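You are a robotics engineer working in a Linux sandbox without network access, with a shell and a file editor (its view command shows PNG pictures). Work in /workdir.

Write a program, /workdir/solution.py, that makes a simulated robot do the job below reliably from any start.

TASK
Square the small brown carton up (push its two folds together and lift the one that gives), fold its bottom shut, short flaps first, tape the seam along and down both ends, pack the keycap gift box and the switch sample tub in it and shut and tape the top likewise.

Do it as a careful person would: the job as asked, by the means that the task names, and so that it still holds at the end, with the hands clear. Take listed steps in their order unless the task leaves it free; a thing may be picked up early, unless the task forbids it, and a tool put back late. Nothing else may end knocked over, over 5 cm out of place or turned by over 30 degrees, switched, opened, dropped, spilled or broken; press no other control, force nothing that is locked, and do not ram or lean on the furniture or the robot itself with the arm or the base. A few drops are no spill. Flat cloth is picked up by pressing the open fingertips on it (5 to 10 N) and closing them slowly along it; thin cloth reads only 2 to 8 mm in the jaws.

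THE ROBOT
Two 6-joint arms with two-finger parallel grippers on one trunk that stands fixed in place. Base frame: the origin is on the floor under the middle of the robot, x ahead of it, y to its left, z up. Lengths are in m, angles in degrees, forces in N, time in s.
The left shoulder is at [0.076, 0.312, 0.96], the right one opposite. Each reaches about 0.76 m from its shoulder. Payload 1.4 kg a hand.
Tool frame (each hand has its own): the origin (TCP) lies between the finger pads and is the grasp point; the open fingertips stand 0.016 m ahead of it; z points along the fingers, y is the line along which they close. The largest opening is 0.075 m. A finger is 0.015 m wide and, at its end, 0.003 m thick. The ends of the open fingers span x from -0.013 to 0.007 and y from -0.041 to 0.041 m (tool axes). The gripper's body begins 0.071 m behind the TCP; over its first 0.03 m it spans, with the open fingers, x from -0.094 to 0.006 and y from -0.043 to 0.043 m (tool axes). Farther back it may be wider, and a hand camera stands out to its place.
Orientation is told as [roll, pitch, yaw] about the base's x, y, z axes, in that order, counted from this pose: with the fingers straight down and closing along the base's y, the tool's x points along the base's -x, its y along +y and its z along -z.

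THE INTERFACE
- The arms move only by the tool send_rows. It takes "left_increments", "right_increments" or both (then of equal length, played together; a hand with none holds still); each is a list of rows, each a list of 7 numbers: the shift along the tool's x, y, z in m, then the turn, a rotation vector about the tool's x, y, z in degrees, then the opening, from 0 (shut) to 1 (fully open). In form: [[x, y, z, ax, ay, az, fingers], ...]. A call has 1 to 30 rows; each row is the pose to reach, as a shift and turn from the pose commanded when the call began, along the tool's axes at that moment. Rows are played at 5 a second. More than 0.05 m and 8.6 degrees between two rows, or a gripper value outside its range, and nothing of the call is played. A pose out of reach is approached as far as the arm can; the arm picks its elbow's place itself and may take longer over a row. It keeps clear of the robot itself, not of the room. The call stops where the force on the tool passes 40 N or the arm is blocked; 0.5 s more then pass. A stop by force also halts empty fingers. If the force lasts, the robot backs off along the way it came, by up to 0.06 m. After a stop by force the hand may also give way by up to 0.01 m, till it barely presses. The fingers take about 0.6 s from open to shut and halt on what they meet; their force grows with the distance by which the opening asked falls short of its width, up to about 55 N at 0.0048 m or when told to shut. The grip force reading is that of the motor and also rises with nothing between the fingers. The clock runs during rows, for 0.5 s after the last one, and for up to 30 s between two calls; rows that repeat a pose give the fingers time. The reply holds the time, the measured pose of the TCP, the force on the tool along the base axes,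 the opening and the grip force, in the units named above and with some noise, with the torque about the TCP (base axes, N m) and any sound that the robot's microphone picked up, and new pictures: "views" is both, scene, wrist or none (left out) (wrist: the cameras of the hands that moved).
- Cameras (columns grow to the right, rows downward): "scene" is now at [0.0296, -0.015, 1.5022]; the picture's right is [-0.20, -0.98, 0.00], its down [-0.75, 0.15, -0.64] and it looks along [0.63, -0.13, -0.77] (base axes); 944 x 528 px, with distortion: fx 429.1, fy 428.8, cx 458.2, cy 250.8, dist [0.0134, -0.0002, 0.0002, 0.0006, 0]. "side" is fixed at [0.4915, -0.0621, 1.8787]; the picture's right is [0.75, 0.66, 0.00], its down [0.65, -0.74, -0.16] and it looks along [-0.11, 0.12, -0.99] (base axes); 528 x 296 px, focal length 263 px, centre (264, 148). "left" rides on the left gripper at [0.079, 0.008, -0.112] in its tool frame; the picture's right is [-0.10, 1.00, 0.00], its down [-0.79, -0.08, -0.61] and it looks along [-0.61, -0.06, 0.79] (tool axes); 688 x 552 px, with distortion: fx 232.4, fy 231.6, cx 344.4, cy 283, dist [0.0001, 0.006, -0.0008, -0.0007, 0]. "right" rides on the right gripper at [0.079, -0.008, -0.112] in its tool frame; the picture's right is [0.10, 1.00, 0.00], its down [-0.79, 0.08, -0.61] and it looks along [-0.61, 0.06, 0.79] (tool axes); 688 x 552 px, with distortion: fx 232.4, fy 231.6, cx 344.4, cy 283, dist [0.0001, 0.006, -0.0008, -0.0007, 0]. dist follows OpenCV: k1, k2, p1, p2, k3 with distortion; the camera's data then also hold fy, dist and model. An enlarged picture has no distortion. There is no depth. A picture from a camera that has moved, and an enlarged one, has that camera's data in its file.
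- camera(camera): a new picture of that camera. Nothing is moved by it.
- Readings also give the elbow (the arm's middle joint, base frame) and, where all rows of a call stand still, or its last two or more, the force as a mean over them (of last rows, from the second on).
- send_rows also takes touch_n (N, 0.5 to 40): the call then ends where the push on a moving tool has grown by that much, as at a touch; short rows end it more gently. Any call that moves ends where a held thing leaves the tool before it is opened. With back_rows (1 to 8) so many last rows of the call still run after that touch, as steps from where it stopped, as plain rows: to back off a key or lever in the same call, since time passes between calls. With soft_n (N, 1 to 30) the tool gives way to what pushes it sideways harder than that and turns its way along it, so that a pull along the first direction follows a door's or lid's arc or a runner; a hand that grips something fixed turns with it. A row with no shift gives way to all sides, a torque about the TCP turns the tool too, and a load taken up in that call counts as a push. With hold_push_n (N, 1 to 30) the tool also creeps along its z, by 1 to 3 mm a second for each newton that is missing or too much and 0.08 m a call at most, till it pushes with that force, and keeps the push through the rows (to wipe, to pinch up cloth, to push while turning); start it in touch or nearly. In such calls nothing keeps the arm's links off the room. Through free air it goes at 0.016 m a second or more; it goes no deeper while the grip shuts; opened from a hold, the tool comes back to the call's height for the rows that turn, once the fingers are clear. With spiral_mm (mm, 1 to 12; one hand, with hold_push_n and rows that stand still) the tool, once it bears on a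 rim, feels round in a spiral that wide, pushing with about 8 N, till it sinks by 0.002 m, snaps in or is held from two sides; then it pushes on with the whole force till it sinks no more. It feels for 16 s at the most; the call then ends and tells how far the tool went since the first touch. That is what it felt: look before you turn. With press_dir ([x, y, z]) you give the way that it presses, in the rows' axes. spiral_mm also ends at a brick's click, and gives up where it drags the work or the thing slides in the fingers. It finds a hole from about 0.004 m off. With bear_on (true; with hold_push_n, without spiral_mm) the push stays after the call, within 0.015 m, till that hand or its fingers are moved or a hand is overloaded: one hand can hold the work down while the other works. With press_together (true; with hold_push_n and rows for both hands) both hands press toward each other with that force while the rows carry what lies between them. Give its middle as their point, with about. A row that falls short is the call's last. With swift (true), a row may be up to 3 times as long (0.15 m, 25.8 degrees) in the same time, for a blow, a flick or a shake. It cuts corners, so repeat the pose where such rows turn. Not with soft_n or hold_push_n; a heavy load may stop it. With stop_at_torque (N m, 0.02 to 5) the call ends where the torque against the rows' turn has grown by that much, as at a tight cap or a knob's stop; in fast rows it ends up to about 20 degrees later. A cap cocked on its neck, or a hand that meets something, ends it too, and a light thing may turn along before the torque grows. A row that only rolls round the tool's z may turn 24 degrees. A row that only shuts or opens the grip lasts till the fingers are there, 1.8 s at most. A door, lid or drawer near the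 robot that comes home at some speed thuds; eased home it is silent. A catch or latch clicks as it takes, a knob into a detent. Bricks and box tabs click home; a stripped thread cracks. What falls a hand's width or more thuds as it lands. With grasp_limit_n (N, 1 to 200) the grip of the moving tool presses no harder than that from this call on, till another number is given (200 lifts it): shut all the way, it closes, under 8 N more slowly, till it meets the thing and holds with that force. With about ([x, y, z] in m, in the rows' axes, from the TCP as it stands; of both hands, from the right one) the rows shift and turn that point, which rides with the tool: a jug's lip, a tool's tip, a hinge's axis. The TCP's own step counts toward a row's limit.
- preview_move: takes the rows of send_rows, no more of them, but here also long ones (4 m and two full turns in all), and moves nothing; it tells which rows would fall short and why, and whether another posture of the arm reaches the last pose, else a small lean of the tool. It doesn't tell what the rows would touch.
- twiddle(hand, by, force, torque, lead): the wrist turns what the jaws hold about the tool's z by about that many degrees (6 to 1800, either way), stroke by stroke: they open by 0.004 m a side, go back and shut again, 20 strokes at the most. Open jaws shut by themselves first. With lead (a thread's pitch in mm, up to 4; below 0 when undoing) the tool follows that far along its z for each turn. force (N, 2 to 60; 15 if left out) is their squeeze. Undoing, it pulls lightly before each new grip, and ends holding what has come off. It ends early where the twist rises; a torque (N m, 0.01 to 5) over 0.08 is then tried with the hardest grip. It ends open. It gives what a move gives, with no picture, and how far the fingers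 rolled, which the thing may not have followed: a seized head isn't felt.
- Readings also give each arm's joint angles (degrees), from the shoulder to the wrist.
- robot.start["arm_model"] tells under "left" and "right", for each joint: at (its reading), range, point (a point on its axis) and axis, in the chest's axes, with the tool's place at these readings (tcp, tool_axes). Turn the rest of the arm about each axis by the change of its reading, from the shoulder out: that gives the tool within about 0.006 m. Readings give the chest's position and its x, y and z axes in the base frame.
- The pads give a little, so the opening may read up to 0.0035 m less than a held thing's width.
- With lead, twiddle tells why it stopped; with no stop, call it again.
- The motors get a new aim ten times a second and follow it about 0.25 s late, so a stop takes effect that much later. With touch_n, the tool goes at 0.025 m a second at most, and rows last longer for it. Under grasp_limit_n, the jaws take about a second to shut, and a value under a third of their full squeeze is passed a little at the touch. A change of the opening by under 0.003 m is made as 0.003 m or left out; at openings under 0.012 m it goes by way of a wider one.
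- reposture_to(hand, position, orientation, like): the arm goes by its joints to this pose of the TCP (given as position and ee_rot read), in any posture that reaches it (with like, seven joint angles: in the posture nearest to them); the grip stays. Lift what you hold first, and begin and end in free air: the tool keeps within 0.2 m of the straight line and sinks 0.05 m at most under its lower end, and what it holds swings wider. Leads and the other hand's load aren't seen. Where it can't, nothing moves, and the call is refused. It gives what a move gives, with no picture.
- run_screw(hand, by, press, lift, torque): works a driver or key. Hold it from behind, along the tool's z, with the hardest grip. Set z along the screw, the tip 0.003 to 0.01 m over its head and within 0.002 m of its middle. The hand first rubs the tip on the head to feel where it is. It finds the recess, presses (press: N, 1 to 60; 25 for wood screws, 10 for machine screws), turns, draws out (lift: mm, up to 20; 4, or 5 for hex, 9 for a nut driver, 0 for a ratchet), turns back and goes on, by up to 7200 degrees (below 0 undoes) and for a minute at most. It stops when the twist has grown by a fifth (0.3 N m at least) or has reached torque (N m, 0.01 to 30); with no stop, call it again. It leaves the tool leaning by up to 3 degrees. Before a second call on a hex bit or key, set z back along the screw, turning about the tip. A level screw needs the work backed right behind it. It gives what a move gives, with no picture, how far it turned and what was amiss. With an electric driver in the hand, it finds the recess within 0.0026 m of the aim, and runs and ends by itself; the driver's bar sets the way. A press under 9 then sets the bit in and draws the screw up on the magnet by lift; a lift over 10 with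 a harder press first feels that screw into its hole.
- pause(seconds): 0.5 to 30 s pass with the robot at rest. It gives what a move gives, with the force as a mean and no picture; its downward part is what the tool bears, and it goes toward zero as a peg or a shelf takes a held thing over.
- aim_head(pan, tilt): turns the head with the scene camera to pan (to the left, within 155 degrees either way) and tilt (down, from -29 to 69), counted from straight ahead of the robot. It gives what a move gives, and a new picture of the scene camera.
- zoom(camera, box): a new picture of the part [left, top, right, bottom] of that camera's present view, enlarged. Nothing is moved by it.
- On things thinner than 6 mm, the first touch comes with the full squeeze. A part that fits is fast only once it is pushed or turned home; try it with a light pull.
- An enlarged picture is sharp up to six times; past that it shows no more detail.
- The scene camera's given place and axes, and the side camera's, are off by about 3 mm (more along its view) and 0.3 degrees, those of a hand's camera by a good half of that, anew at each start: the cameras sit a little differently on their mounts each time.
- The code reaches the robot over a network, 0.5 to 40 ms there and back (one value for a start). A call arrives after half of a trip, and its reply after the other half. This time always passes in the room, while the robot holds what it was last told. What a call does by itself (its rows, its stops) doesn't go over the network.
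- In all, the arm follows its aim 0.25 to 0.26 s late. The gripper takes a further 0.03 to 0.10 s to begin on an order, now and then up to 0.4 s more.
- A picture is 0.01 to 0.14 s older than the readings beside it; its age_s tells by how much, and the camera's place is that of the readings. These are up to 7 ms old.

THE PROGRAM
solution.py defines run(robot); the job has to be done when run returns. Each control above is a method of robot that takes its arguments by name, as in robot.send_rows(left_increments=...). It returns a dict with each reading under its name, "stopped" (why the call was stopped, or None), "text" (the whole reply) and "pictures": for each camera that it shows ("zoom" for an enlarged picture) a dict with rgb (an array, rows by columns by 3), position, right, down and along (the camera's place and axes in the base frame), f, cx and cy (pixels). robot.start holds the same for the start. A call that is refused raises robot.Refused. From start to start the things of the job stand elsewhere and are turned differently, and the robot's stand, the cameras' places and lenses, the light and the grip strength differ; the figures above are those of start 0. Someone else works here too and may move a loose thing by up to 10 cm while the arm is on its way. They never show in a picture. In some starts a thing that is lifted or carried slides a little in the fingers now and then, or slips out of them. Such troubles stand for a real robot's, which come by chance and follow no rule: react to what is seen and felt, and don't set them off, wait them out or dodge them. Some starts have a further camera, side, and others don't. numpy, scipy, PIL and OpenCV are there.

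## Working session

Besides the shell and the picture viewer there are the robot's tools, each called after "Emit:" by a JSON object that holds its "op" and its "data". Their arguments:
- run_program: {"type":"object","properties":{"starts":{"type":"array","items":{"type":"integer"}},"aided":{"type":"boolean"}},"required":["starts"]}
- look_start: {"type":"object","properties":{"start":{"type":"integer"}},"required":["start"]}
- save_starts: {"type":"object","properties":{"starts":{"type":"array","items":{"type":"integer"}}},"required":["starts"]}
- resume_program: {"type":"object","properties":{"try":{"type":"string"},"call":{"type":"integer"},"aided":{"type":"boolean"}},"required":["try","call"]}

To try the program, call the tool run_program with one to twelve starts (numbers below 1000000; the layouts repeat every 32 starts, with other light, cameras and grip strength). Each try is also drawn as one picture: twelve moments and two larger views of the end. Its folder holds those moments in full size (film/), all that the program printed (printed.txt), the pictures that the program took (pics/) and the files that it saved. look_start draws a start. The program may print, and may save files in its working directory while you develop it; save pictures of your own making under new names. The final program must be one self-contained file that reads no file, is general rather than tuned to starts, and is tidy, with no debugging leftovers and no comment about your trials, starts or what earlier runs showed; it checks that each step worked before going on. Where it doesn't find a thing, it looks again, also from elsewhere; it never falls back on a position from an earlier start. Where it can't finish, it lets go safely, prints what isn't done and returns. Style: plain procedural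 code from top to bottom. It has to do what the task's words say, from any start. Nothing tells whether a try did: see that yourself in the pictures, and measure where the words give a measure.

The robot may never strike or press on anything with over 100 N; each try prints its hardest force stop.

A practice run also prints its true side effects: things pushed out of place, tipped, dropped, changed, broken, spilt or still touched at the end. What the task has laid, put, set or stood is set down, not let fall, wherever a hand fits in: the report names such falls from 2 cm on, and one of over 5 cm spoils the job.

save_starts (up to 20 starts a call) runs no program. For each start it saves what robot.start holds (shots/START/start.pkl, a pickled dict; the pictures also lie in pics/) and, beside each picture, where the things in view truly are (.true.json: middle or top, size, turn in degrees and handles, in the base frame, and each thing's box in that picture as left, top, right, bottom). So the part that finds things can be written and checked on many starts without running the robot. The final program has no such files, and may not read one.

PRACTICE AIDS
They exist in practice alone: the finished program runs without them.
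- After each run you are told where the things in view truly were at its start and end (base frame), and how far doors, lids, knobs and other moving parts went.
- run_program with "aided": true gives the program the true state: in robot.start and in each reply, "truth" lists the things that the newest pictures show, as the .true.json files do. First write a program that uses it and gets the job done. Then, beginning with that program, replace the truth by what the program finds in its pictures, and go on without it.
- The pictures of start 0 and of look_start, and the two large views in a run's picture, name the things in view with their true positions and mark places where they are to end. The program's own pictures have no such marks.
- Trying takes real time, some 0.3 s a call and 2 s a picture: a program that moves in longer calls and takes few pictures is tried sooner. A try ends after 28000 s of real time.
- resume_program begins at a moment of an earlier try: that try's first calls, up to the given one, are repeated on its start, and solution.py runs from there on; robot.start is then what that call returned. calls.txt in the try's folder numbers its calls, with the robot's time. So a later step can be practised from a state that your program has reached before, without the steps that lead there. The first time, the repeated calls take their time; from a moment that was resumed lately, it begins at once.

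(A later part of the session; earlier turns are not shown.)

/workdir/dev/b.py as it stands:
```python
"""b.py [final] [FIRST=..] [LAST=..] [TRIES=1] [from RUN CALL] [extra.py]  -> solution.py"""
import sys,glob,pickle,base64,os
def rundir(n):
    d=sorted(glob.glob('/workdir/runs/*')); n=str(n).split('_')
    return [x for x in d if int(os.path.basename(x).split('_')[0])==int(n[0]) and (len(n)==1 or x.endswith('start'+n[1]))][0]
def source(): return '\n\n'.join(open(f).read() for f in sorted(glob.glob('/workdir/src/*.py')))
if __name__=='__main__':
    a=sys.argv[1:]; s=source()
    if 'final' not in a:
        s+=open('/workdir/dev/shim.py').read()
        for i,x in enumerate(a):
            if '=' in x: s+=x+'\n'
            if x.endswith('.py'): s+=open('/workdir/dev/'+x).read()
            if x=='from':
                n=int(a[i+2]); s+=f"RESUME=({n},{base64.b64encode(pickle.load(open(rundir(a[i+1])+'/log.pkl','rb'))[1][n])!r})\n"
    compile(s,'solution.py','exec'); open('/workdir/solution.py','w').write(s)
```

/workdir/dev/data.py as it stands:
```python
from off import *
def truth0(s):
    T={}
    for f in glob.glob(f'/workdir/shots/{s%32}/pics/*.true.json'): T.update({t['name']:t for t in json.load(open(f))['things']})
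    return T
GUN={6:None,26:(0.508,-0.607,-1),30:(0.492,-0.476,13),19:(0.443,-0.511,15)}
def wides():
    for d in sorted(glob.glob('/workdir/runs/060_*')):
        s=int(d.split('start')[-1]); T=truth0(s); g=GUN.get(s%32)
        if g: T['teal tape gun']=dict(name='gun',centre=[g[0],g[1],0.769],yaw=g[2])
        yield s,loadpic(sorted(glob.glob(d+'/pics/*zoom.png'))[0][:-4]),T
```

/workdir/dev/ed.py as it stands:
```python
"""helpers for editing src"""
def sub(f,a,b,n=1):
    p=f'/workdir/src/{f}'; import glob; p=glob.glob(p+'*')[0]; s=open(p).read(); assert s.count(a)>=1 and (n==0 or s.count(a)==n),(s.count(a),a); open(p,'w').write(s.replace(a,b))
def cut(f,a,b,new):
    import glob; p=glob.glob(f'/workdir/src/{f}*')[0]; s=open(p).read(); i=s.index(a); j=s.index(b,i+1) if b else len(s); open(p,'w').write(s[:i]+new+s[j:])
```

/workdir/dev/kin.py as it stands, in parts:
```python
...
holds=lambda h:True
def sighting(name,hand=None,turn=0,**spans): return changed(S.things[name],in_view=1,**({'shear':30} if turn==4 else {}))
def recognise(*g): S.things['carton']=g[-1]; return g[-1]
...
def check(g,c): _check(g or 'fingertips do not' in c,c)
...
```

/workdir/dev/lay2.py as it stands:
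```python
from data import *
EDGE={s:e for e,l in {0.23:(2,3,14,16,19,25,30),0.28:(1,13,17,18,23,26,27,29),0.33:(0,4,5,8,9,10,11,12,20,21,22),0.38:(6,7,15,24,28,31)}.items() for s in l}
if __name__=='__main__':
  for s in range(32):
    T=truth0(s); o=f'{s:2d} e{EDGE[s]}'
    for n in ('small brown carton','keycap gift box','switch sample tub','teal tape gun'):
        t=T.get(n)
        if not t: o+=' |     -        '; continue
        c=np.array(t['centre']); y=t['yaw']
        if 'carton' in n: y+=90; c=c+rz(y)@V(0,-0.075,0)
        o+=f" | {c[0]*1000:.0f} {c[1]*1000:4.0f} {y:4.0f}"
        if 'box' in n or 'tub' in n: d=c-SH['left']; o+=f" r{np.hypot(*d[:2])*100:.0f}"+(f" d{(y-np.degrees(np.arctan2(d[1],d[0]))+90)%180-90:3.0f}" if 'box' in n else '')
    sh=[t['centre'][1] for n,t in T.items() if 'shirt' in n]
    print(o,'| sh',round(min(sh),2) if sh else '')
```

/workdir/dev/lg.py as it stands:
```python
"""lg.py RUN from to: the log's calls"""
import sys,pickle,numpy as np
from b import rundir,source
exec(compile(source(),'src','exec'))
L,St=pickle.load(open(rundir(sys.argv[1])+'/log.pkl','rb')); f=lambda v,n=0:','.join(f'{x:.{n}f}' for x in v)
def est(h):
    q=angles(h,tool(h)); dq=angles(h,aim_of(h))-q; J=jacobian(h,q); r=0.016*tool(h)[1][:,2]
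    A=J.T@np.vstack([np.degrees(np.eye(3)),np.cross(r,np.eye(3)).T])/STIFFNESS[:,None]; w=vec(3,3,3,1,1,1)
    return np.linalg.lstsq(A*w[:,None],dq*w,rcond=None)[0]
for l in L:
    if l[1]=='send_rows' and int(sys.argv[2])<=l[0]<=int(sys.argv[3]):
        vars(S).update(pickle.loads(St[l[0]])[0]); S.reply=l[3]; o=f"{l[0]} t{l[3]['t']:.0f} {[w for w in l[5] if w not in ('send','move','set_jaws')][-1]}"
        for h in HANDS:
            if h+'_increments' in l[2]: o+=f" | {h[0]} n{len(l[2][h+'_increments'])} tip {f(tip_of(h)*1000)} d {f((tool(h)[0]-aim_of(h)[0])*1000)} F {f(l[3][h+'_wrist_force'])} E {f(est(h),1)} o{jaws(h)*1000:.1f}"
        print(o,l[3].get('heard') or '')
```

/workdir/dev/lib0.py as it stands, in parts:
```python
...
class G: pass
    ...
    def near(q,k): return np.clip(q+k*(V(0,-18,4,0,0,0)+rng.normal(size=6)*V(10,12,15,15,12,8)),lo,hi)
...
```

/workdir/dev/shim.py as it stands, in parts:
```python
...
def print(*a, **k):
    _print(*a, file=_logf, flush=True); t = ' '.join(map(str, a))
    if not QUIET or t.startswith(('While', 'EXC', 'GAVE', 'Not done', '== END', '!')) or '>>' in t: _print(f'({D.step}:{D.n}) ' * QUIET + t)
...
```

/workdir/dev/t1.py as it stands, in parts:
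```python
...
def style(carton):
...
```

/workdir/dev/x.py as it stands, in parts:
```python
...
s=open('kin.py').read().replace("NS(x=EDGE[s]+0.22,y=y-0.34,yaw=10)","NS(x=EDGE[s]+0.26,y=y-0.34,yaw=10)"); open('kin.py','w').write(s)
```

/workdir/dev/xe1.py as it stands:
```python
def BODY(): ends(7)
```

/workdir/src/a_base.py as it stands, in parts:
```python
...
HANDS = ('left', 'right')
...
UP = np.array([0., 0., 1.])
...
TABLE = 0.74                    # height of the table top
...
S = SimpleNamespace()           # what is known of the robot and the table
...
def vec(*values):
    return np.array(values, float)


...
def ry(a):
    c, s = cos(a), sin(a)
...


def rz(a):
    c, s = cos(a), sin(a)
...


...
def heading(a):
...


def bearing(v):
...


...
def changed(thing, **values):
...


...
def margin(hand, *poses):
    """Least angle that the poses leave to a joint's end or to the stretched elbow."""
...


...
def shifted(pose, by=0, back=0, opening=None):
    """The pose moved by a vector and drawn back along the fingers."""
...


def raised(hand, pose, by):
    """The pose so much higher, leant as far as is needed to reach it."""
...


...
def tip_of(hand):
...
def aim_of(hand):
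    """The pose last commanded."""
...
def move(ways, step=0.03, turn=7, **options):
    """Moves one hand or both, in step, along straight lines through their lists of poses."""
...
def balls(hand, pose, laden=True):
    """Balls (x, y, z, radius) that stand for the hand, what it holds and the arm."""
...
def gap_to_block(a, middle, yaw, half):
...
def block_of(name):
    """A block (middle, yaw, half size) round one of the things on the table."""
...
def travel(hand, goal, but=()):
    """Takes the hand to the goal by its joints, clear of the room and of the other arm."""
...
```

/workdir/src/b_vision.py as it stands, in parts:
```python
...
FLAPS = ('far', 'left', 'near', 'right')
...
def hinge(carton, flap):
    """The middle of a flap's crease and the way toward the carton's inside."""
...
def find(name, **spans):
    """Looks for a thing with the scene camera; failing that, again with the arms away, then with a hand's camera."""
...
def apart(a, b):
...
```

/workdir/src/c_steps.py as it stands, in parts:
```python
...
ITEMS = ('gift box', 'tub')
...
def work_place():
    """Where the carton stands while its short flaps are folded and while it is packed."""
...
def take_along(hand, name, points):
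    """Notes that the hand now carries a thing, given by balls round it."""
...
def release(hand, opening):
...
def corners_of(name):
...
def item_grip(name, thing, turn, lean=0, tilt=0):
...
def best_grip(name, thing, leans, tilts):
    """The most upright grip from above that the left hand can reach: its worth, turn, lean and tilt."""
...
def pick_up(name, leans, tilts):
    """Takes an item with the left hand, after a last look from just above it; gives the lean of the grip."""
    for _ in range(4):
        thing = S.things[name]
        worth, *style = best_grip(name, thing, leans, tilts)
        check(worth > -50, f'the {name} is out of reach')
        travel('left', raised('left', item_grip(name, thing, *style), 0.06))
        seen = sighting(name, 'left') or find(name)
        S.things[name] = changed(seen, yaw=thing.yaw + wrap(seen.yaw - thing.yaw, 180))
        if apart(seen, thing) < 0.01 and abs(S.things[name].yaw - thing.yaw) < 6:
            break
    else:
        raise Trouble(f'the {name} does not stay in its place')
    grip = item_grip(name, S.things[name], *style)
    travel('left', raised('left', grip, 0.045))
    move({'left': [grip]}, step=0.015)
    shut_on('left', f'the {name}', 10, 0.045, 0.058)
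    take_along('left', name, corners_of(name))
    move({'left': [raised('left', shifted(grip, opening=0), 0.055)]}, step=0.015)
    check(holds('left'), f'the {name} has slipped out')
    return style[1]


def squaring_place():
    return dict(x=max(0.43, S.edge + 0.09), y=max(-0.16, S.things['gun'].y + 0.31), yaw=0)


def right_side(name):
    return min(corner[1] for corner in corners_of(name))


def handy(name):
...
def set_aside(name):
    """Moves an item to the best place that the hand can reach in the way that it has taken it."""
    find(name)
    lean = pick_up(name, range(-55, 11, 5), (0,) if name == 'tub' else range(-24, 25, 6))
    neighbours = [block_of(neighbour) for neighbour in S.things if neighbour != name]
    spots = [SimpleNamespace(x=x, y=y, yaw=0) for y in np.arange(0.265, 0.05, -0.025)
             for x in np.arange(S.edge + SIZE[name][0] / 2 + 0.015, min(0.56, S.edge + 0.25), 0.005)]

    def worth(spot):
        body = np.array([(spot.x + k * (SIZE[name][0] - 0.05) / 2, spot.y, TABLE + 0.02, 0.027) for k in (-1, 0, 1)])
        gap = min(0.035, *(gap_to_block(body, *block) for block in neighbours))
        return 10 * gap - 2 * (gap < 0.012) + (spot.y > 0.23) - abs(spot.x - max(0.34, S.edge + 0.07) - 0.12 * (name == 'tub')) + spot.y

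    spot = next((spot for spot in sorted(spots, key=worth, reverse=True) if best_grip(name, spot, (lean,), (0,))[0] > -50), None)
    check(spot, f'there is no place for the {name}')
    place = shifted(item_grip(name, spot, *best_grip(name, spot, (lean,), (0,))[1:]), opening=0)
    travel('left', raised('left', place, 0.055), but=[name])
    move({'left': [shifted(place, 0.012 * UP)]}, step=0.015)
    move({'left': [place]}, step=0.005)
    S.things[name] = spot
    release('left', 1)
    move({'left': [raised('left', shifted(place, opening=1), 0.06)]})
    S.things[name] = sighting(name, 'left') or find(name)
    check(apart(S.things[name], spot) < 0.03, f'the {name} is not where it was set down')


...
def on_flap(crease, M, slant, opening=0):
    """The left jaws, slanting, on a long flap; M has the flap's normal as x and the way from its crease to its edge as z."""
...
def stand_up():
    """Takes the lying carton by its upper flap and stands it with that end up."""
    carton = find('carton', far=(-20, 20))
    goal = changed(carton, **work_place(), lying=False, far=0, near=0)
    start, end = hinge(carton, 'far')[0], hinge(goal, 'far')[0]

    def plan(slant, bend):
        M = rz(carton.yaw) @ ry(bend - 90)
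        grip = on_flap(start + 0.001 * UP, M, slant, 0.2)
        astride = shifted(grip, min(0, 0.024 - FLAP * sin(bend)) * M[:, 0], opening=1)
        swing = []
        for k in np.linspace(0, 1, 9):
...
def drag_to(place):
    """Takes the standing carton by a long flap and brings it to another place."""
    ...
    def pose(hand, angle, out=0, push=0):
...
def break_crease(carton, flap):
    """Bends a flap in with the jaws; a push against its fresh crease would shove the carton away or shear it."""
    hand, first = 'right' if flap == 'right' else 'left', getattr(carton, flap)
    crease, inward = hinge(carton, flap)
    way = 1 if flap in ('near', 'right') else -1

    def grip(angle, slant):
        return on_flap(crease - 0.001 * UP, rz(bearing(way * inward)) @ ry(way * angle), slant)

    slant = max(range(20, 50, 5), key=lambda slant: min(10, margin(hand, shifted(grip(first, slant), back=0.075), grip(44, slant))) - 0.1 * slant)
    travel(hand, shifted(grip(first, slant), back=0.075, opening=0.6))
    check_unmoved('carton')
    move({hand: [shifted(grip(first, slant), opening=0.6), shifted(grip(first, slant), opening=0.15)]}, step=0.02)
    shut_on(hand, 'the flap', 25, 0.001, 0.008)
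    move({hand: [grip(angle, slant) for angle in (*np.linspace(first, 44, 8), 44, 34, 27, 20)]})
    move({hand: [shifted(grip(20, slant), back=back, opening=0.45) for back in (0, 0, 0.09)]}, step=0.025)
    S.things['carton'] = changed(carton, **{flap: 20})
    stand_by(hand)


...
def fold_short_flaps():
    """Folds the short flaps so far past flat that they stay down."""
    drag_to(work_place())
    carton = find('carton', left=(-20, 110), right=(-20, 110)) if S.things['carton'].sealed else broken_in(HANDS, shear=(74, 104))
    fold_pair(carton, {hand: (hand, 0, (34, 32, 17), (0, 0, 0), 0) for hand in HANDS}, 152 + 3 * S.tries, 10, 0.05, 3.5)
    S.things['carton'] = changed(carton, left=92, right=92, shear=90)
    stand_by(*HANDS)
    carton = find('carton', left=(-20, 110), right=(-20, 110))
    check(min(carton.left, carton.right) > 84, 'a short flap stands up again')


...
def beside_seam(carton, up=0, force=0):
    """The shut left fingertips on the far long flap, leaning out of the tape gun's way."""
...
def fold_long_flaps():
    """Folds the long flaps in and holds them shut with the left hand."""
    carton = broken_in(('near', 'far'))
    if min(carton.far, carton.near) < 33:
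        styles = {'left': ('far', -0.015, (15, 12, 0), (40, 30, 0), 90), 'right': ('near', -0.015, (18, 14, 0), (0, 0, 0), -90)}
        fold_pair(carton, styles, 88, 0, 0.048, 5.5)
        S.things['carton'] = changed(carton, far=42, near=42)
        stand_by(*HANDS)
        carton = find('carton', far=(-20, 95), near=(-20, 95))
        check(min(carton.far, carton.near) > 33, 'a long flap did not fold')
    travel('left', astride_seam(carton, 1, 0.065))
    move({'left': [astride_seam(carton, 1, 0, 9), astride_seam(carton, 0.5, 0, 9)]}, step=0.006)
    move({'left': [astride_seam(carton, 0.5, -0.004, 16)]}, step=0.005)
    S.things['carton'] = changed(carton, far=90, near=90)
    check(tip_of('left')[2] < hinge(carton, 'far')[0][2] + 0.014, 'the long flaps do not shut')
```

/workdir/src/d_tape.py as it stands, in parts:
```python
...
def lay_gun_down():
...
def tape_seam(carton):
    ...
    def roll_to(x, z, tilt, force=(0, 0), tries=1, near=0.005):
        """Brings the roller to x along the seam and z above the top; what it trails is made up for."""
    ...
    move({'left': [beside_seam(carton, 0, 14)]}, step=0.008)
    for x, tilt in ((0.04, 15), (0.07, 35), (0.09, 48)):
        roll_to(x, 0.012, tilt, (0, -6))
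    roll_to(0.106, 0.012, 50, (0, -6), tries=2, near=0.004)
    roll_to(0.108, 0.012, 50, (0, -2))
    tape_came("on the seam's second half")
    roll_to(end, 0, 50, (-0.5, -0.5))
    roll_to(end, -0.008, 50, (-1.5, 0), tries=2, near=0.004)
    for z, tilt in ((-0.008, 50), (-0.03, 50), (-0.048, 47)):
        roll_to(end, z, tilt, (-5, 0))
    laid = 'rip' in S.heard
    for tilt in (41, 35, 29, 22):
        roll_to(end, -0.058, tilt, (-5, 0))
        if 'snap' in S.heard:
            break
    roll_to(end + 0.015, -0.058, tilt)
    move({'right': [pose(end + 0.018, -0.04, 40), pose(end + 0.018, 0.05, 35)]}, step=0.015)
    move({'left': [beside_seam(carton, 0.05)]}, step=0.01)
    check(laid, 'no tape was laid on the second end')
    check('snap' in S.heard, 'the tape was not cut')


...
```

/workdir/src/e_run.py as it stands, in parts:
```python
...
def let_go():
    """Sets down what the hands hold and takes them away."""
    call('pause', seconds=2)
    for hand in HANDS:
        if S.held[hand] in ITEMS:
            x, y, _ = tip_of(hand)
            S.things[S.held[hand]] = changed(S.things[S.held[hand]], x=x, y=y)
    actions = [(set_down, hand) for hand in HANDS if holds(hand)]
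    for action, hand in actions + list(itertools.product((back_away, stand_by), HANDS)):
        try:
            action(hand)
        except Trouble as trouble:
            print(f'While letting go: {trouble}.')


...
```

```bash
cd /workdir/dev; cat > m1.py <<'E'
from b import source
exec(compile(source(),'src','exec'))
S.error={h:np.zeros(14) for h in HANDS}; S.load={h:[] for h in HANDS}
def dense(hand,pose):
    b=balls(hand,pose); p,R,_=pose
    st=[(*(p+R@(vec(0,0,-0.135)+k*vec(0.085,0,0.017))),0.01) for k in np.linspace(0,1,12)]
    bd=[(*(p+R@vec(x,y,z)),0) for x in np.linspace(-.094,.006,8) for y in (-.043,.043) for z in np.linspace(-.071,-.101,6)]
    fg=[(*(p+R@vec(x,s*(0.0015+0.003+0.02*k),0.016-0.087*k)),0) for s in(-1,1) for k in np.linspace(0,1,12) for x in (0.006,-0.013-0.081*k)]
    return np.vstack([b[:2],st,bd,fg,b[24:]])
for S.edge in (0.28,0.38):
    carton=SimpleNamespace(**work_place(),lying=False,sealed=False,shear=90,far=0,near=0,left=0,right=0); S.things={'carton':carton}
    fl=[(hinge(carton,f)[0]+0.038*UP,carton.yaw,vec(0.002,0.11,0.038)) for f in('far','near')]
    for flap in HANDS:
        crease,inward=hinge(carton,flap); way=1 if flap=='right' else -1
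        for top in (36,44):
          for off in (0,-0.015,-0.03):
            def grip(angle,slant):
                M=rz(bearing(way*inward))@ry(way*angle); return on_flap(crease-0.001*UP+off*M[:,1],M,slant)
            print(S.edge,flap,top,off,[f"{s}:{min(margin('right',shifted(grip(0,s),back=.06)),margin('right',grip(top,s))):.0f}/{1000*min(gap_to_block(dense('right',grip(top,s)),*b) for b in fl):.0f}" for s in (20,25,30,35,40)])
E
python3 m1.py
```

```text
0.28 left 36 0 ['20:-17/18', '25:6/19', '30:18/10', '35:27/1', '40:35/-1']
0.28 left 36 -0.015 ['20:-25/6', '25:-5/16', '30:16/18', '35:26/16', '40:34/8']
0.28 left 36 -0.03 ['20:-34/-1', '25:-13/7', '30:13/9', '35:24/8', '40:34/8']
0.28 left 44 0 ['20:-17/15', '25:6/15', '30:18/10', '35:27/1', '40:35/-1']
0.28 left 44 -0.015 ['20:-25/2', '25:-5/8', '30:16/8', '35:26/8', '40:34/8']
0.28 left 44 -0.03 ['20:-34/-1', '25:-13/-1', '30:13/-0', '35:24/-1', '40:34/0']
0.28 right 36 0 ['20:14/18', '25:23/19', '30:32/10', '35:42/1', '40:40/-1']
0.28 right 36 -0.015 ['20:13/6', '25:23/16', '30:32/18', '35:42/16', '40:41/8']
0.28 right 36 -0.03 ['20:11/-1', '25:22/7', '30:32/9', '35:42/8', '40:41/8']
0.28 right 44 0 ['20:7/15', '25:17/15', '30:27/10', '35:35/1', '40:33/-1']
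0.28 right 44 -0.015 ['20:6/2', '25:17/8', '30:27/8', '35:35/8', '40:34/8']
0.28 right 44 -0.03 ['20:4/-1', '25:16/-1', '30:27/-0', '35:35/-1', '40:34/0']
0.38 left 36 0 ['20:-55/18', '25:-33/19', '30:-10/10', '35:23/1', '40:36/-1']
0.38 left 36 -0.015 ['20:-66/6', '25:-43/16', '30:-20/18', '35:12/16', '40:33/8']
0.38 left 36 -0.03 ['20:-77/-1', '25:-54/7', '30:-30/9', '35:-7/8', '40:26/8']
0.38 left 44 0 ['20:-55/15', '25:-33/15', '30:-10/10', '35:23/1', '40:36/-1']
0.38 left 44 -0.015 ['20:-66/2', '25:-43/8', '30:-20/8', '35:12/8', '40:33/8']
0.38 left 44 -0.03 ['20:-77/-1', '25:-54/-1', '30:-30/-0', '35:-7/-1', '40:26/0']
0.38 right 36 0 ['20:6/18', '25:22/19', '30:34/10', '35:44/1', '40:46/-1']
0.38 right 36 -0.015 ['20:-10/6', '25:19/16', '30:33/18', '35:43/16', '40:46/8']
0.38 right 36 -0.03 ['20:-23/-1', '25:7/7', '30:30/9', '35:42/8', '40:47/8']
0.38 right 44 0 ['20:-5/15', '25:19/15', '30:33/10', '35:38/1', '40:38/-1']
0.38 right 44 -0.015 ['20:-17/2', '25:14/8', '30:31/8', '35:39/8', '40:39/8']
0.38 right 44 -0.03 ['20:-29/-1', '25:-5/-1', '30:28/-0', '35:39/-1', '40:39/0']
```

```bash
cd /workdir/dev; cat > e_.py <<'E'
from ed import *
cut('c',"    hand, first = 'right' if flap == 'right' else 'left'","    travel(hand, shifted(grip(first, slant), back=0.075, opening=0.6))",'''    hand, slants, offset = ('right', [36], 0.015) if flap in HANDS else ('left', range(20, 50, 5), 0)
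    (crease, inward), first = hinge(carton, flap), getattr(carton, flap)
    way = 1 if flap in ('near', 'right') else -1

    def grip(angle, slant):
        return on_flap(crease + offset * heading(carton.yaw) - 0.001 * UP, rz(bearing(way * inward)) @ ry(way * angle), slant)

    slant = max(slants, key=lambda slant: min(10, margin(hand, shifted(grip(first, slant), back=0.075), grip(44, slant))) - 0.1 * slant)
''')
E
python3 e_.py; LAST=4 python3 kin.py 22 3 6 1 2>&1 | tail -20; grep '^==' ../runs/082_start22/log.txt | tr '\n' ';' | cut -c1-400; python3 b.py LAST=4 TRIES=1 from 82_22 132
```

```text
22 0.33 t204 1:rooml1b24/45@pick_up=-0 gif 0.405,0.265 tub 0.527,0.265
3 0.23 t185 gif 0.340,0.265 tub 0.513,0.301
6 0.38 t204 gif 0.455,0.265 tub 0.557,0.265
1 0.28 t206 gif 0.355,0.265 tub 0.477,0.265
== 0 [0] t0 looking round;== 1 [39] t72 making room;== 2 [66] t118 squaring the carton up;== 3 [102] t214 standing the carton bottom up;== 4 [122] t254 folding the bottom's short flaps;
```

Emit:
{"op": "resume_program", "data": {"try": "082_start22", "call": 132, "aided": true}}

```text
start 22: the program ran to its end; ended at 362 s after 34 calls; force stops 0; side effects: none; picture: runs/085_start22/film.png
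truly, at the start (base frame, m): small brown carton middle [0.497, -0.07, 0.742], turned -72.0 degrees; keycap gift box middle [0.467, 0.147, 0.758], turned 178.0 degrees; small brown carton inside top [0.455, -0.084, 0.818], turned -72.0 degrees; switch sample tub middle [0.68, 0.023, 0.761], turned 140.0 degrees; folded green t-shirt middle [0.486, 0.464, 0.77], turned -89.0 degrees; folded green t-shirt middle [0.483, 0.455, 0.75], turned -91.0 degrees; small brown carton front bottom flap middle [0.413, -0.098, 0.742], turned to 0.0 degrees (shut 90.0, open 0.0); small brown carton left bottom flap middle [0.406, -0.063, 0.748], turned to 0.0 degrees (shut 90.0, open 0.0); small brown carton back bottom flap middle [0.46, -0.24, 0.751], turned to 0.0 degrees (shut 90.0, open 0.0); small brown carton left wall middle [0.486, -0.036, 0.748], turned to 2.0 degrees (shut 90.0, open 0.0); small brown carton back wall middle [0.545, -0.212, 0.751], turned to 178.0 degrees (shut 90.0, open 0.0); green t-shirt middle [0.554, 0.8, 0.742], its own corners (two of the hem, then the upper outer ends) [[0.372, 0.665, 0.742], [0.372, 0.934, 0.745], [0.642, 1.009, 0.743], [0.642, 0.591, 0.743]], the middle of its top edge [0.715, 0.8, 0.742], 100% lying open; small brown carton left top flap middle [0.567, -0.01, 0.748], turned to 0.0 degrees (shut 90.0, open 0.0); small brown carton front top flap middle [0.582, -0.042, 0.742], turned to 0.0 degrees (shut 90.0, open 0.0); small brown carton back top flap middle [0.629, -0.184, 0.751], turned to 0.0 degrees (shut 90.0, open 0.0)
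truly, at the end (base frame, m): small brown carton middle [0.344, -0.015, 0.866], turned -76.0 degrees; keycap gift box middle [0.408, 0.264, 0.758], turned -180.0 degrees; small brown carton inside top [0.418, 0.003, 0.911], turned -76.0 degrees; switch sample tub middle [0.537, 0.264, 0.761], turned -144.0 degrees; folded green t-shirt middle [0.486, 0.464, 0.77], turned -89.0 degrees; folded green t-shirt middle [0.483, 0.455, 0.75], turned -91.0 degrees; small brown carton left wall middle [0.393, 0.109, 0.866], turned to 87.4 degrees (shut 90.0, open 0.0); small brown carton right wall middle [0.445, -0.109, 0.866], turned to 87.4 degrees (shut 90.0, open 0.0); small brown carton left bottom flap middle [0.4, 0.071, 0.912], turned to 91.9 degrees (shut 90.0, open 0.0); small brown carton right bottom flap middle [0.438, -0.071, 0.911], turned to 93.2 degrees (shut 90.0, open 0.0); small brown carton left top flap middle [0.393, 0.109, 0.782], turned to 0.0 degrees (shut 90.0, open 0.0); teal tape gun middle [0.564, -0.548, 0.769], turned 2.0 degrees; small brown carton front bottom flap middle [0.343, -0.015, 0.955], turned to -1.5 degrees (shut 90.0, open 0.0); small brown carton right top flap middle [0.445, -0.108, 0.782], turned to 0.8 degrees (shut 90.0, open 0.0)
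truly, parts that move: small brown carton front bottom flap turns from 90 (shut) to 0 (open) degrees: 0 at the start, -4.3 to 0 on the way, -1.5 at the end; small brown carton left bottom flap turns from 90 (shut) to 0 (open) degrees: 0 at the start, 0 to 152 on the way, 91.9 at the end; small brown carton back bottom flap turns from 90 (shut) to 0 (open) degrees: 0 at the start, -4.5 to 0 on the way, -1.5 at the end; small brown carton left wall turns from 90 (shut) to 0 (open) degrees: 2 at the start, 2 to 87.4 on the way, 87.4 at the end; small brown carton back wall turns from 90 (shut) to 0 (open) degrees: 178 at the start, 92.5 to 178 on the way, 92.6 at the end; small brown carton left top flap turns from 90 (shut) to 0 (open) degrees: 0 at the start, 0 to 0 on the way, 0 at the end; small brown carton front top flap turns from 90 (shut) to 0 (open) degrees: 0 at the start, 0 to 1 on the way, 0.5 at the end; small brown carton back top flap turns from 90 (shut) to 0 (open) degrees: 0 at the start, 0 to 1.8 on the way, 1.2 at the end
== 4 [132] t274 folding the bottom's short flaps
[133] carton 414,8 y16 f1 n-0 v1.00 e.54 c.83 T 417,-1,866 y15 t90 Kw=94 lw=86 rw=86
[134] carton 417,-1 y16 s84 l1 r1 v.99 e.63 c.82 T 417,-1,866 y15 t90 Kw=94 lw=86 rw=86
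[136] carton 419,-2 y16 v.19 e.68 c.85 T 417,-1,866 y15 t90 Kw=94 lw=86 rw=86
[142] carton 418,-4 y15 s84 l17 r1 v1.00 e.69 c.80 T 418,-3,866 y15 t90 lbf=18 Kw=96 lw=84 rw=84
[144] carton 418,-4 y15 v.86 e.64 c.79 T 418,-3,866 y15 t90 lbf=18 Kw=96 lw=84 rw=84
[150] carton 419,-1 y16 s84 l17 r18 v1.00 e.68 c.80 T 418,1,866 y15 t90 lbf=18 rbf=18 Kw=96 lw=84 rw=84
[153] carton 419,-1 y15 v1.00 e.68 c.76 T 418,1,866 y15 t90 lbf=18 rbf=18 Kw=96 lw=84 rw=84
[166] carton 419,-1 y13 l97 r92 v1.00 e.62 c.84 T 419,0,866 y14 t90 lbf=92 rbf=93 Kw=93 lw=87 rw=87
== END [166] t362
```

```bash
cd /workdir/dev; python3 b.py QUIET=1 LAST=-1 from 82_6 255 xends.py xe1.py
```

```text
(no output)
```

Emit:
{"op": "resume_program", "data": {"try": "082_start6", "call": 255, "aided": true}}

```text
start 6: the program ran to its end; ended at 568 s after 8 calls; force stops 0; side effects: none; picture: runs/086_start6/film.png
truly, at the start (base frame, m): small brown carton middle [0.492, -0.089, 0.742], turned -73.0 degrees; keycap gift box middle [0.525, 0.163, 0.758], turned -159.0 degrees; small brown carton inside top [0.45, -0.102, 0.818], turned -73.0 degrees; switch sample tub middle [0.67, 0.019, 0.761], turned 27.0 degrees; small brown carton front bottom flap middle [0.407, -0.115, 0.742], turned to 0.0 degrees (shut 90.0, open 0.0); small brown carton left bottom flap middle [0.401, -0.08, 0.748], turned to 0.0 degrees (shut 90.0, open 0.0); small brown carton back bottom flap middle [0.451, -0.259, 0.751], turned to 0.0 degrees (shut 90.0, open 0.0); small brown carton left wall middle [0.482, -0.056, 0.748], turned to 2.0 degrees (shut 90.0, open 0.0); small brown carton back wall middle [0.536, -0.233, 0.751], turned to 178.0 degrees (shut 90.0, open 0.0); small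 brown carton left top flap middle [0.564, -0.031, 0.748], turned to 0.0 degrees (shut 90.0, open 0.0); small brown carton front top flap middle [0.578, -0.064, 0.742], turned to 0.0 degrees (shut 90.0, open 0.0); small brown carton back top flap middle [0.621, -0.207, 0.751], turned to 0.0 degrees (shut 90.0, open 0.0); folded green t-shirt middle [0.536, 0.414, 0.77], turned -89.0 degrees; folded green t-shirt middle [0.533, 0.405, 0.75], turned -91.0 degrees
truly, at the end (base frame, m): small brown carton middle [0.435, -0.167, 0.866], turned -36.0 degrees; keycap gift box middle [0.455, 0.268, 0.758], turned -180.0 degrees; small brown carton inside top [0.48, -0.105, 0.911], turned -36.0 degrees; switch sample tub middle [0.567, 0.267, 0.761], turned 86.0 degrees; teal tape gun middle [0.478, -0.545, 0.769], turned 29.0 degrees; small brown carton front bottom flap middle [0.457, -0.136, 0.917], turned to 90.3 degrees (shut 90.0, open 0.0); folded green t-shirt middle [0.536, 0.414, 0.77], turned -89.0 degrees; folded green t-shirt middle [0.533, 0.405, 0.75], turned -91.0 degrees; small brown carton front top flap middle [0.435, -0.166, 0.778], turned to 0.5 degrees (shut 90.0, open 0.0); small brown carton right bottom flap middle [0.543, -0.149, 0.911], turned to 92.7 degrees (shut 90.0, open 0.0); small brown carton left bottom flap middle [0.423, -0.064, 0.913], turned to 91.0 degrees (shut 90.0, open 0.0); small brown carton right wall middle [0.573, -0.173, 0.866], turned to 87.4 degrees (shut 90.0, open 0.0); small brown carton back bottom flap middle [0.508, -0.078, 0.917], turned to 90.4 degrees (shut 90.0, open 0.0); small brown carton left wall middle [0.393, -0.04, 0.866], turned to 87.4 degrees (shut 90.0, open 0.0); small brown carton right top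 flap middle [0.573, -0.173, 0.782], turned to -0.0 degrees (shut 90.0, open 0.0)
truly, parts that move: small brown carton front bottom flap turns from 90 (shut) to 0 (open) degrees: 0 at the start, -4.5 to 90.4 on the way, 90.3 at the end; small brown carton left bottom flap turns from 90 (shut) to 0 (open) degrees: 0 at the start, 0 to 150.8 on the way, 91 at the end; small brown carton back bottom flap turns from 90 (shut) to 0 (open) degrees: 0 at the start, -11.2 to 90.4 on the way, 90.4 at the end; small brown carton left wall turns from 90 (shut) to 0 (open) degrees: 2 at the start, 2 to 135 on the way, 87.4 at the end; small brown carton back wall turns from 90 (shut) to 0 (open) degrees: 178 at the start, 45 to 178 on the way, 92.6 at the end; small brown carton left top flap turns from 90 (shut) to 0 (open) degrees: 0 at the start, 0 to 0 on the way, 0 at the end; small brown carton front top flap turns from 90 (shut) to 0 (open) degrees: 0 at the start, -0.5 to 7.8 on the way, 0.5 at the end; small brown carton back top flap turns from 90 (shut) to 0 (open) degrees: 0 at the start, -4.6 to 2.5 on the way, 0.4 at the end
(1:263) == END [263] t568
```

View /workdir/runs/086_start6/ends_7.jpg

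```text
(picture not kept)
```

```bash
cd /workdir/dev; grep -h 'While' ../runs/0[6-8]*/log.txt ../runs/0[6-8]*/printed.txt | sed 's/^([0-9:]*) //' | sort | uniq -c | sort -rn | head -20; cat > e_.py <<'E'
from ed import *
cut('d',"    for z, tilt in ((-0.008, 50), (-0.03, 50), (-0.048, 47)):","    move({'left': [beside_seam(carton, 0.05)]}",'''    # The tape rips off the roll once for each 2 cm; tilting the gun back then brings its blade onto the tape.
    for z in (-0.008, -0.03, -0.048, -0.058, -0.068):
        roll_to(end, z, 49, (-5, 0))
        if z < -0.04 and S.heard.count('rip') > 2:
            break
    laid, S.heard = S.heard.count('rip') > 1, ''
    for tilt in (41, 35, 29, 22):
        roll_to(end, z - 0.01, tilt, (-5, 0))
        if tilt < 40 and 'snap' in S.heard:
            break
    roll_to(end + 0.015, z - 0.01, tilt)
    move({'right': [pose(end + 0.018, -0.04, 40), pose(end + 0.018, 0.05, 35)]}, step=0.015)
''')
sub('c',"""    S.things['carton'] = changed(carton, far=90, near=90)
    check(tip_of('left')[2] < hinge(carton, 'far')[0][2] + 0.014, 'the long flaps do not shut')""","""    S.things['carton'] = changed(carton, far=85, near=85)
    check(tip_of('left')[2] < hinge(carton, 'far')[0][2] + 0.014, 'the long flaps do not shut')
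    S.things['carton'] = changed(sighting('carton', turn=8) or carton, far=90, near=90)
    check(apart(S.things['carton'], carton) < 0.012, 'the carton has slid away under the fingers')""")
sub('c',"""    carton = find('carton', far=(-20, 20))
    goal = changed(carton, **work_place(), lying=False, far=0, near=0)""","""    if S.tries and not recognise(*(changed(S.things['carton'], lying=lying) for lying in (True, False))).lying:
        return
    carton = find('carton', far=(-20, 20))
    goal = changed(carton, **work_place(), lying=False, far=0, near=0)""")
sub('d',"""    drag_to(work_place())
    carton = find('carton', **dict.fromkeys(FLAPS, (-20, 20)))""","""    if name not in S.things:
        return
    drag_to(work_place())
    carton = find('carton', **dict.fromkeys(FLAPS, (-20, 20)))""")
cut('e',"    for hand in HANDS:\n        if S.held[hand] in ITEMS:","    actions = ","""    name, tip = S.held['left'], tip_of('left')
    if name in ITEMS:
        S.things[name] = changed(S.things[name], x=tip[0], y=tip[1])
        if gap_to_block(np.array([[tip[0], tip[1], TABLE + 0.05, 0]]), *block_of('carton')) < -0.025:
            del S.things[name]      # it is over the carton, and so ends in it
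""")
E
python3 e_.py; sed -n 20,60p ../src/e_run.py
```

```text
     10 While taking the right hand away: the right hand cannot reach.
      8 While taking the left hand away: the left hand cannot reach.
      4 While standing the carton bottom up: the left hand cannot reach.
      4 While shutting and taping the bottom: the right hand cannot reach.
      4 While making room: the tub is not to be seen.
      4 While folding the bottom's short flaps: the carton is not to be seen.
      2 While standing the carton bottom up: the left hand has no hold of the flap.
      2 While shutting and taping the bottom: the left hand cannot reach.
      2 While shutting and taping the bottom: the gun is not to be seen.
      2 While shutting and taping the bottom: no tape was laid on the first end.
      2 While shutting and taping the bottom: a move fell short (stopped in row 7 (right hand): the held thing left the tool; the commanded pose is now the measured one).
      2 While packing the tub: the left hand cannot reach.
      2 While making room: the left hand cannot reach.
      2 While making room: a move fell short (stopped in row 4 (left hand): the held thing left the tool; the commanded pose is now the measured one).
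      2 While making room: a move fell short (stopped in row 3 (left hand): the force on the tool passed its limit at 43 N (the readings are from after the stop); the commanded pose is now the measured one).
      2 While letting go: a move fell short (stopped in row 5 (left hand): the force on the tool passed its limit at 40 N (the readings are from after the stop); the commanded pose is now the measured one).
      2 While letting go: a move fell short (stopped in row 2 (left hand): the force on the tool passed its limit at 44 N (the readings are from after the stop); the commanded pose is now the measured one).
      2 While letting go: a move fell short (stopped in row 14 (right hand): the held thing left the tool; the commanded pose is now the measured one).
      2 While folding the bottom's short flaps: a move fell short (stopped in row 14 (left hand): the force on the tool passed its limit at 46 N (the readings are from after the stop); the commanded pose is now the measured one).

def set_down(hand):
    if S.held[hand] == 'gun':
        move({hand: [raised(hand, aim_of(hand), 0.08)]}, step=0.01)
        lay_gun_down()
    else:
        p, R, _ = aim_of(hand)
        drop = min(p[2] + R[2] @ ball[:3] for ball in S.load[hand]) - TABLE
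        move({hand: [shifted(aim_of(hand), -max(drop, 0) * UP)]}, step=0.01)


def back_away(hand):
    """Opens the jaws if they grip, and draws the hand back along its fingers till it is clear."""
    if S.held[hand] or jaws(hand) > 0.075 * S.opening[hand] + 0.002:
        release(hand, 0.82)
    for step in range(8):
        if aside(hand) or step > 1 and clearance(hand, aim_of(hand)) > 0.015:
            break
        way = [raised(hand, shifted(aim_of(hand), back=back), up) for back, up in ((0.03, 0.005), (0.015, 0.025), (0, 0.03))]
        move({hand: [max(way, key=lambda pose: min(2, margin(hand, pose)))]}, step=0.015)


def let_go():
    """Sets down what the hands hold and takes them away."""
    call('pause', seconds=2)
    name, tip = S.held['left'], tip_of('left')
    if name in ITEMS:
        S.things[name] = changed(S.things[name], x=tip[0], y=tip[1])
        if gap_to_block(np.array([[tip[0], tip[1], TABLE + 0.05, 0]]), *block_of('carton')) < -0.025:
            del S.things[name]      # it is over the carton, and so ends in it
    actions = [(set_down, hand) for hand in HANDS if holds(hand)]
    for action, hand in actions + list(itertools.product((back_away, stand_by), HANDS)):
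        try:
            action(hand)
        except Trouble as trouble:
            print(f'While letting go: {trouble}.')


def attempt(words, step):
    for S.tries in range(3):
        try:
```

```bash
cd /workdir/dev; cat > jumps.py <<'E'
"""jumps.py GLOB: true jumps of things while no hand came near"""
import sys,glob,pickle,numpy as np
for d in sorted(sum((glob.glob('/workdir/runs/'+g) for g in sys.argv[1:]),[])):
    try: L,St=pickle.load(open(d+'/log.pkl','rb'))
    except Exception: continue
    last={}; near={}
    for e in L:
        if e[1]=='fit': continue
        r=e[3]
        if 'left_position' in r:
            for n,(k,c) in last.items():
                near[n]=min(near.get(n,9),*(np.linalg.norm(np.array(r[h+'_position'])-c) for h in('left','right')))
        for t in r.get('truth') or []:
            n=t['name']
            if n in('small brown carton','keycap gift box','switch sample tub','teal tape gun'):
                c=np.array(t['centre'])
                if n in last and np.linalg.norm(c-last[n][1])>0.015 and near.get(n,9)>(0.2 if 'carton' in n else 0.075): print(d[-12:],n,last[n][0],e[0],((c-last[n][1])*1000).round(),round(near.get(n,9),3),e[5][-4:])
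                last[n]=e[0],c; near[n]=9
E
python3 jumps.py '06*' '07*' '08*' | cut -c1-200 | head -30
```

```text
s/061_start0 switch sample tub 45 46 [164.  71.  -1.] 0.182 ['run', 'make_room', 'travel', 'send']
s/061_start0 keycap gift box 57 58 [-97.  76.   5.] 0.126 ['run', 'make_room', 'travel', 'send']
/061_start18 keycap gift box 45 46 [-133.   66.    0.] 0.149 ['run', 'make_room', 'travel', 'send']
/061_start18 switch sample tub 57 58 [163.  91.   2.] 0.184 ['run', 'make_room', 'travel', 'send']
s/061_start7 switch sample tub 45 46 [-33. 125.   5.] 0.127 ['run', 'make_room', 'travel', 'send']
s/061_start7 keycap gift box 57 58 [-65. 154.   7.] 0.165 ['run', 'make_room', 'travel', 'send']
s/062_start0 switch sample tub 45 46 [166.  73.   3.] 0.183 ['run', 'make_room', 'travel', 'send']
s/062_start0 keycap gift box 57 58 [-98.  76.   4.] 0.126 ['run', 'make_room', 'travel', 'send']
/062_start18 keycap gift box 45 46 [-143.   66.   -1.] 0.158 ['run', 'make_room', 'travel', 'send']
/062_start18 switch sample tub 57 58 [152.  90.   2.] 0.175 ['run', 'make_room', 'travel', 'send']
s/062_start7 switch sample tub 45 46 [ 38. 123.   4.] 0.131 ['run', 'make_room', 'travel', 'send']
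s/062_start7 keycap gift box 59 60 [-183.  150.    2.] 0.233 ['run', 'make_room', 'travel', 'send']
s/065_start3 keycap gift box 59 60 [-2. 15.  0.] 0.126 ['square_up', 'open_out', 'move', 'send']
s/065_start3 small brown carton 72 73 [-110.  -61.  124.] 0.248 ['run', 'stand_up', 'move', 'send']
s/066_start3 small brown carton 77 78 [-26.  -8.  13.] 0.217 ['stand_up', 'move', 'move', 'send']
s/066_start3 small brown carton 79 80 [-24. -12.  12.] 0.212 ['stand_up', 'move', 'move', 'send']
s/066_start3 small brown carton 81 82 [-11. -14.   8.] 0.208 ['stand_up', 'move', 'move', 'send']
s/066_start3 small brown carton 83 84 [ -1. -14.   7.] 0.208 ['stand_up', 'move', 'move', 'send']
s/067_start0 switch sample tub 45 46 [165.  71.   2.] 0.183 ['run', 'make_room', 'travel', 'send']
s/067_start0 keycap gift box 57 58 [-96.  77.   5.] 0.126 ['run', 'make_room', 'travel', 'send']
s/067_start0 small brown carton 105 106 [-89.  38. 134.] 0.264 ['run', 'stand_up', 'move', 'send']
s/067_start0 small brown carton 114 115 [ 8. -2. 18.] 0.202 ['run', 'stand_up', 'move', 'send']
/067_start18 keycap gift box 45 46 [-152.   67.    0.] 0.168 ['run', 'make_room', 'travel', 'send']
/067_start18 switch sample tub 57 58 [142.  90.   4.] 0.166 ['run', 'make_room', 'travel', 'send']
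/067_start18 small brown carton 105 106 [-102.   54.  144.] 0.267 ['run', 'stand_up', 'move', 'send']
/067_start18 teal tape gun 146 147 [-106.  -17.    0.] 0.174 ['ready_gun', 'steer_gun', 'move', 'send']
s/067_start3 small brown carton 83 84 [17. -3.  0.] 0.206 ['run', 'stand_up', 'move', 'send']
s/067_start7 switch sample tub 45 46 [ 37. 124.   3.] 0.129 ['run', 'make_room', 'travel', 'send']
s/067_start7 keycap gift box 59 60 [-183.  149.    4.] 0.233 ['run', 'make_room', 'travel', 'send']
s/067_start7 small brown carton 107 108 [-94.  82. 144.] 0.291 ['run', 'stand_up', 'move', 'send']Traceback (most recent call last):
  File "/workdir/dev/jumps.py", line 17, in <module>
    if n in last and np.linalg.norm(c-last[n][1])>0.015 and near.get(n,9)>(0.2 if 'carton' in n else 0.075): print(d[-12:],n,last[n][0],e[0],((c-last[n][1])*1000).round(),round(near.get(n,9),3),e[5][-4:])
                                                                                                             ~~~~~^^^^^^^^^^^^^^^^^^^^^^^^^^^^^^^^^^^^^^^^^^^^^^^^^^^^^^^^^^^^^^^^^^^^^^^^^^^^^^^^^^^^^^^^^^
BrokenPipeError: [Errno 32] Broken pipe
```

```bash
cd /workdir/dev; cat > jumps.py <<'E'
"""jumps.py GLOB: true jumps of things while the hands only travelled"""
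import sys,glob,pickle,numpy as np
N={'small brown carton':'carton','keycap gift box':'gift box','switch sample tub':'tub','teal tape gun':'gun'}
for d in sorted(sum((glob.glob('/workdir/runs/'+g) for g in sys.argv[1:]),[])):
    try: L,St=pickle.load(open(d+'/log.pkl','rb'))
    except Exception: continue
    last={}; busy={}
    for e in L:
        if e[1]=='fit': continue
        r=e[3]; s=pickle.loads(St[e[0]-1])[0] if e[0]-1 in St else {'held':{}}
        for n in last:
            if N[n] in s['held'].values(): busy[n]=1
            if e[1]=='send_rows' and 'travel' not in e[5] and (N[n]=='carton' and not {'pick_up','set_aside','steer_gun','grip_gun','take_gun','ready_gun'}&set(e[5]) or N[n]=='gun' and 'steer_gun' in e[5]): busy[n]=1
        for t in r.get('truth') or []:
            n=t['name']
            if n in N:
                c=np.array(t['centre'])
                if n in last and np.linalg.norm(c-last[n][1])>0.012 and not busy.get(n): print(d[-12:],N[n],last[n][0],e[0],((c-last[n][1])*1000).round(),e[5][-4:])
                last[n]=e[0],c; busy[n]=0
E
python3 jumps.py '06*' '07*' '08*' | cut -c1-200 | tail -12
```

```text
s/081_start3 carton 247 248 [31.  5.  0.] ['find', 'park', 'travel', 'send']
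s/081_start6 carton 232 233 [93. 35.  0.] ['find', 'park', 'travel', 'send']
s/081_start9 carton 265 266 [ 11.   6. -51.] ['<module>', 'run', 'attempt', 'tip_over']
s/081_start9 gift box 347 348 [  0. -92.   1.] ['turn_for_taping', 'drag_to', 'move', 'send']
s/081_start9 tub 347 348 [  24. -120.    0.] ['turn_for_taping', 'drag_to', 'move', 'send']
s/082_start3 gift box 335 336 [  -8. -110.    1.] ['turn_for_taping', 'drag_to', 'move', 'send']
s/082_start3 tub 335 336 [   5. -137.    0.] ['turn_for_taping', 'drag_to', 'move', 'send']
s/082_start5 gift box 351 352 [  7. -89.   0.] ['turn_for_taping', 'drag_to', 'move', 'send']
s/082_start5 tub 351 352 [  30. -121.    0.] ['turn_for_taping', 'drag_to', 'move', 'send']
s/082_start6 carton 272 273 [21.  2. 12.] ['<module>', 'run', 'attempt', 'tip_over']
s/082_start6 gift box 356 357 [  -3. -116.    0.] ['turn_for_taping', 'drag_to', 'move', 'send']
s/082_start6 tub 356 357 [  22. -147.    0.] ['turn_for_taping', 'drag_to', 'move', 'send']
```

```bash
cd /workdir/dev; python3 jumps.py '06*' '07*' '08*' | grep -v "turn_for_taping\|tip_over" | cut -c1-160 | tail -22
```

```text
s/065_start3 gift box 59 60 [-2. 15.  0.] ['square_up', 'open_out', 'move', 'send']
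/075_start18 gift box 288 289 [-19.   2.  -1.] ['pack', 'drag_to', 'move', 'send']
/075_start18 tub 295 296 [-31.  42.   0.] ['pack', 'pick_up', 'travel', 'send']
/075_start18 tub 297 298 [-8. 11.  0.] ['pack', 'pick_up', 'travel', 'send']
s/079_start3 carton 88 89 [ 43.  72. -21.] ['let_go', 'stand_by', 'travel', 'send']
/081_start14 gift box 306 307 [-15.   6.   0.] ['pack', 'drag_to', 'move', 'send']
s/081_start3 carton 203 204 [22. 84.  0.] ['let_go', 'stand_by', 'travel', 'send']
s/081_start3 carton 234 235 [ 0. 22.  0.] ['set_down', 'lay_gun_down', 'travel', 'send']
s/081_start3 carton 247 248 [31.  5.  0.] ['find', 'park', 'travel', 'send']
s/081_start6 carton 232 233 [93. 35.  0.] ['find', 'park', 'travel', 'send']
```

```bash
cd /workdir/dev; python3 lg.py 75_18 294 302 | cut -c1-150; grep -n "tub" ../runs/075_start18/printed.txt | tail -8
```

```text
296 t625 travel | l n10 tip 481,262,815 d -1,-0,1 F -2,0,-1 E 0.0,0.2,-0.5 o75.0 
298 t626 travel | l n2 tip 450,308,813 d -1,-0,-1 F 6,0,-1 E 0.1,0.2,0.8 o75.0 
300 t627 travel | l n1 tip 436,325,813 d -1,-0,-1 F 5,-0,-2 E 0.2,0.2,0.9 o75.0 
302 t629 pick_up | l n5 tip 436,327,754 d 0,0,0 F -0,1,2 E 0.0,0.1,-0.1 o75.0 
17:== 11 [283] t602 packing the tub
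22:[295] tub 483,262 y0 v1.01 e.94 c.69 T 484,266,761 y172
23:[297] w tub 451,309 y0 v1.00 e.88 c.83 T 447,316,761 y175
24:[299] w tub 437,325 y0 v.74 e.91 c.91 T 439,327,761 y176
25:[301] w tub 436,327 y0 v.56 e.67 c.92 T 439,327,761 y176
```

```bash
cd /workdir/dev; cat > e_.py <<'E'
from ed import *
sub('c',"""    take_along('left', name, corners_of(name))
    move({'left': [raised('left', shifted(grip, opening=0), 0.055)]}, step=0.015)
    check(holds('left'), f'the {name} has slipped out')
    return style[1]
""","""    take_along('left', name, corners_of(name))
    S.taken_at = shifted(grip, opening=0)
    move({'left': [raised('left', S.taken_at, 0.055)]}, step=0.015)
    check(holds('left'), f'the {name} has slipped out')
    return style[1]


def put_down(name, place):
    travel('left', raised('left', place, 0.055), but=[name])
    move({'left': [shifted(place, 0.012 * UP)]}, step=0.015)
    move({'left': [place]}, step=0.005)
    release('left', 1)
    move({'left': [raised('left', shifted(place, opening=1), 0.06)]})
""")
cut('c',"    place = shifted(item_grip(name, spot,","    S.things[name] = sighting(name, 'left') or find(name)\n    check(apart(S.things[name], spot)","""    put_down(name, shifted(item_grip(name, spot, *best_grip(name, spot, (lean,), (0,))[1:]), opening=0))
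    S.things[name] = spot
""")
cut('e',"def set_down(hand):","def back_away",'''def over_carton(hand):
    return gap_to_block(np.array([[*tip_of(hand)[:2], TABLE + 0.05, 0]]), *block_of('carton')) < -0.025


def set_down(hand):
    """Puts the gun or an item back where it was taken, or lowers the carton."""
    p, R, _ = aim = aim_of(hand)
    if S.held[hand] == 'gun':
        move({hand: [raised(hand, aim, 0.08)]}, step=0.01)
        lay_gun_down()
    elif S.held[hand] in ITEMS:
        if over_carton(hand):
            move({hand: [raised(hand, aim, max(0, TABLE + 0.22 - p[2]))]}, step=0.012)
        put_down(S.held[hand], S.taken_at)
    else:
        drop = min(p[2] + R[2] @ ball[:3] for ball in S.load[hand]) - TABLE
        move({hand: [shifted(aim, -max(drop, 0) * UP)]}, step=0.01)


''')
cut('e',"    name, tip = S.held['left'], tip_of('left')","    actions = ","""    name, (x, y, _) = S.held['left'], tip_of('left')
    if name in ITEMS and not holds('left'):
        S.things[name] = changed(S.things[name], x=x, y=y)
        if over_carton('left'):
            del S.things[name]      # it has slipped into the carton
""")
E
python3 e_.py; python3 kin.py 4 8 2>&1 | tail; python3 b.py QUIET=1 xends.py
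```

```text
4 0.33 t732 7:arms@fold_pair=-3 14:arms@fold_pair=-3
8 0.33 t737 7:arms@fold_pair=-3 14:arms@fold_pair=-3
```

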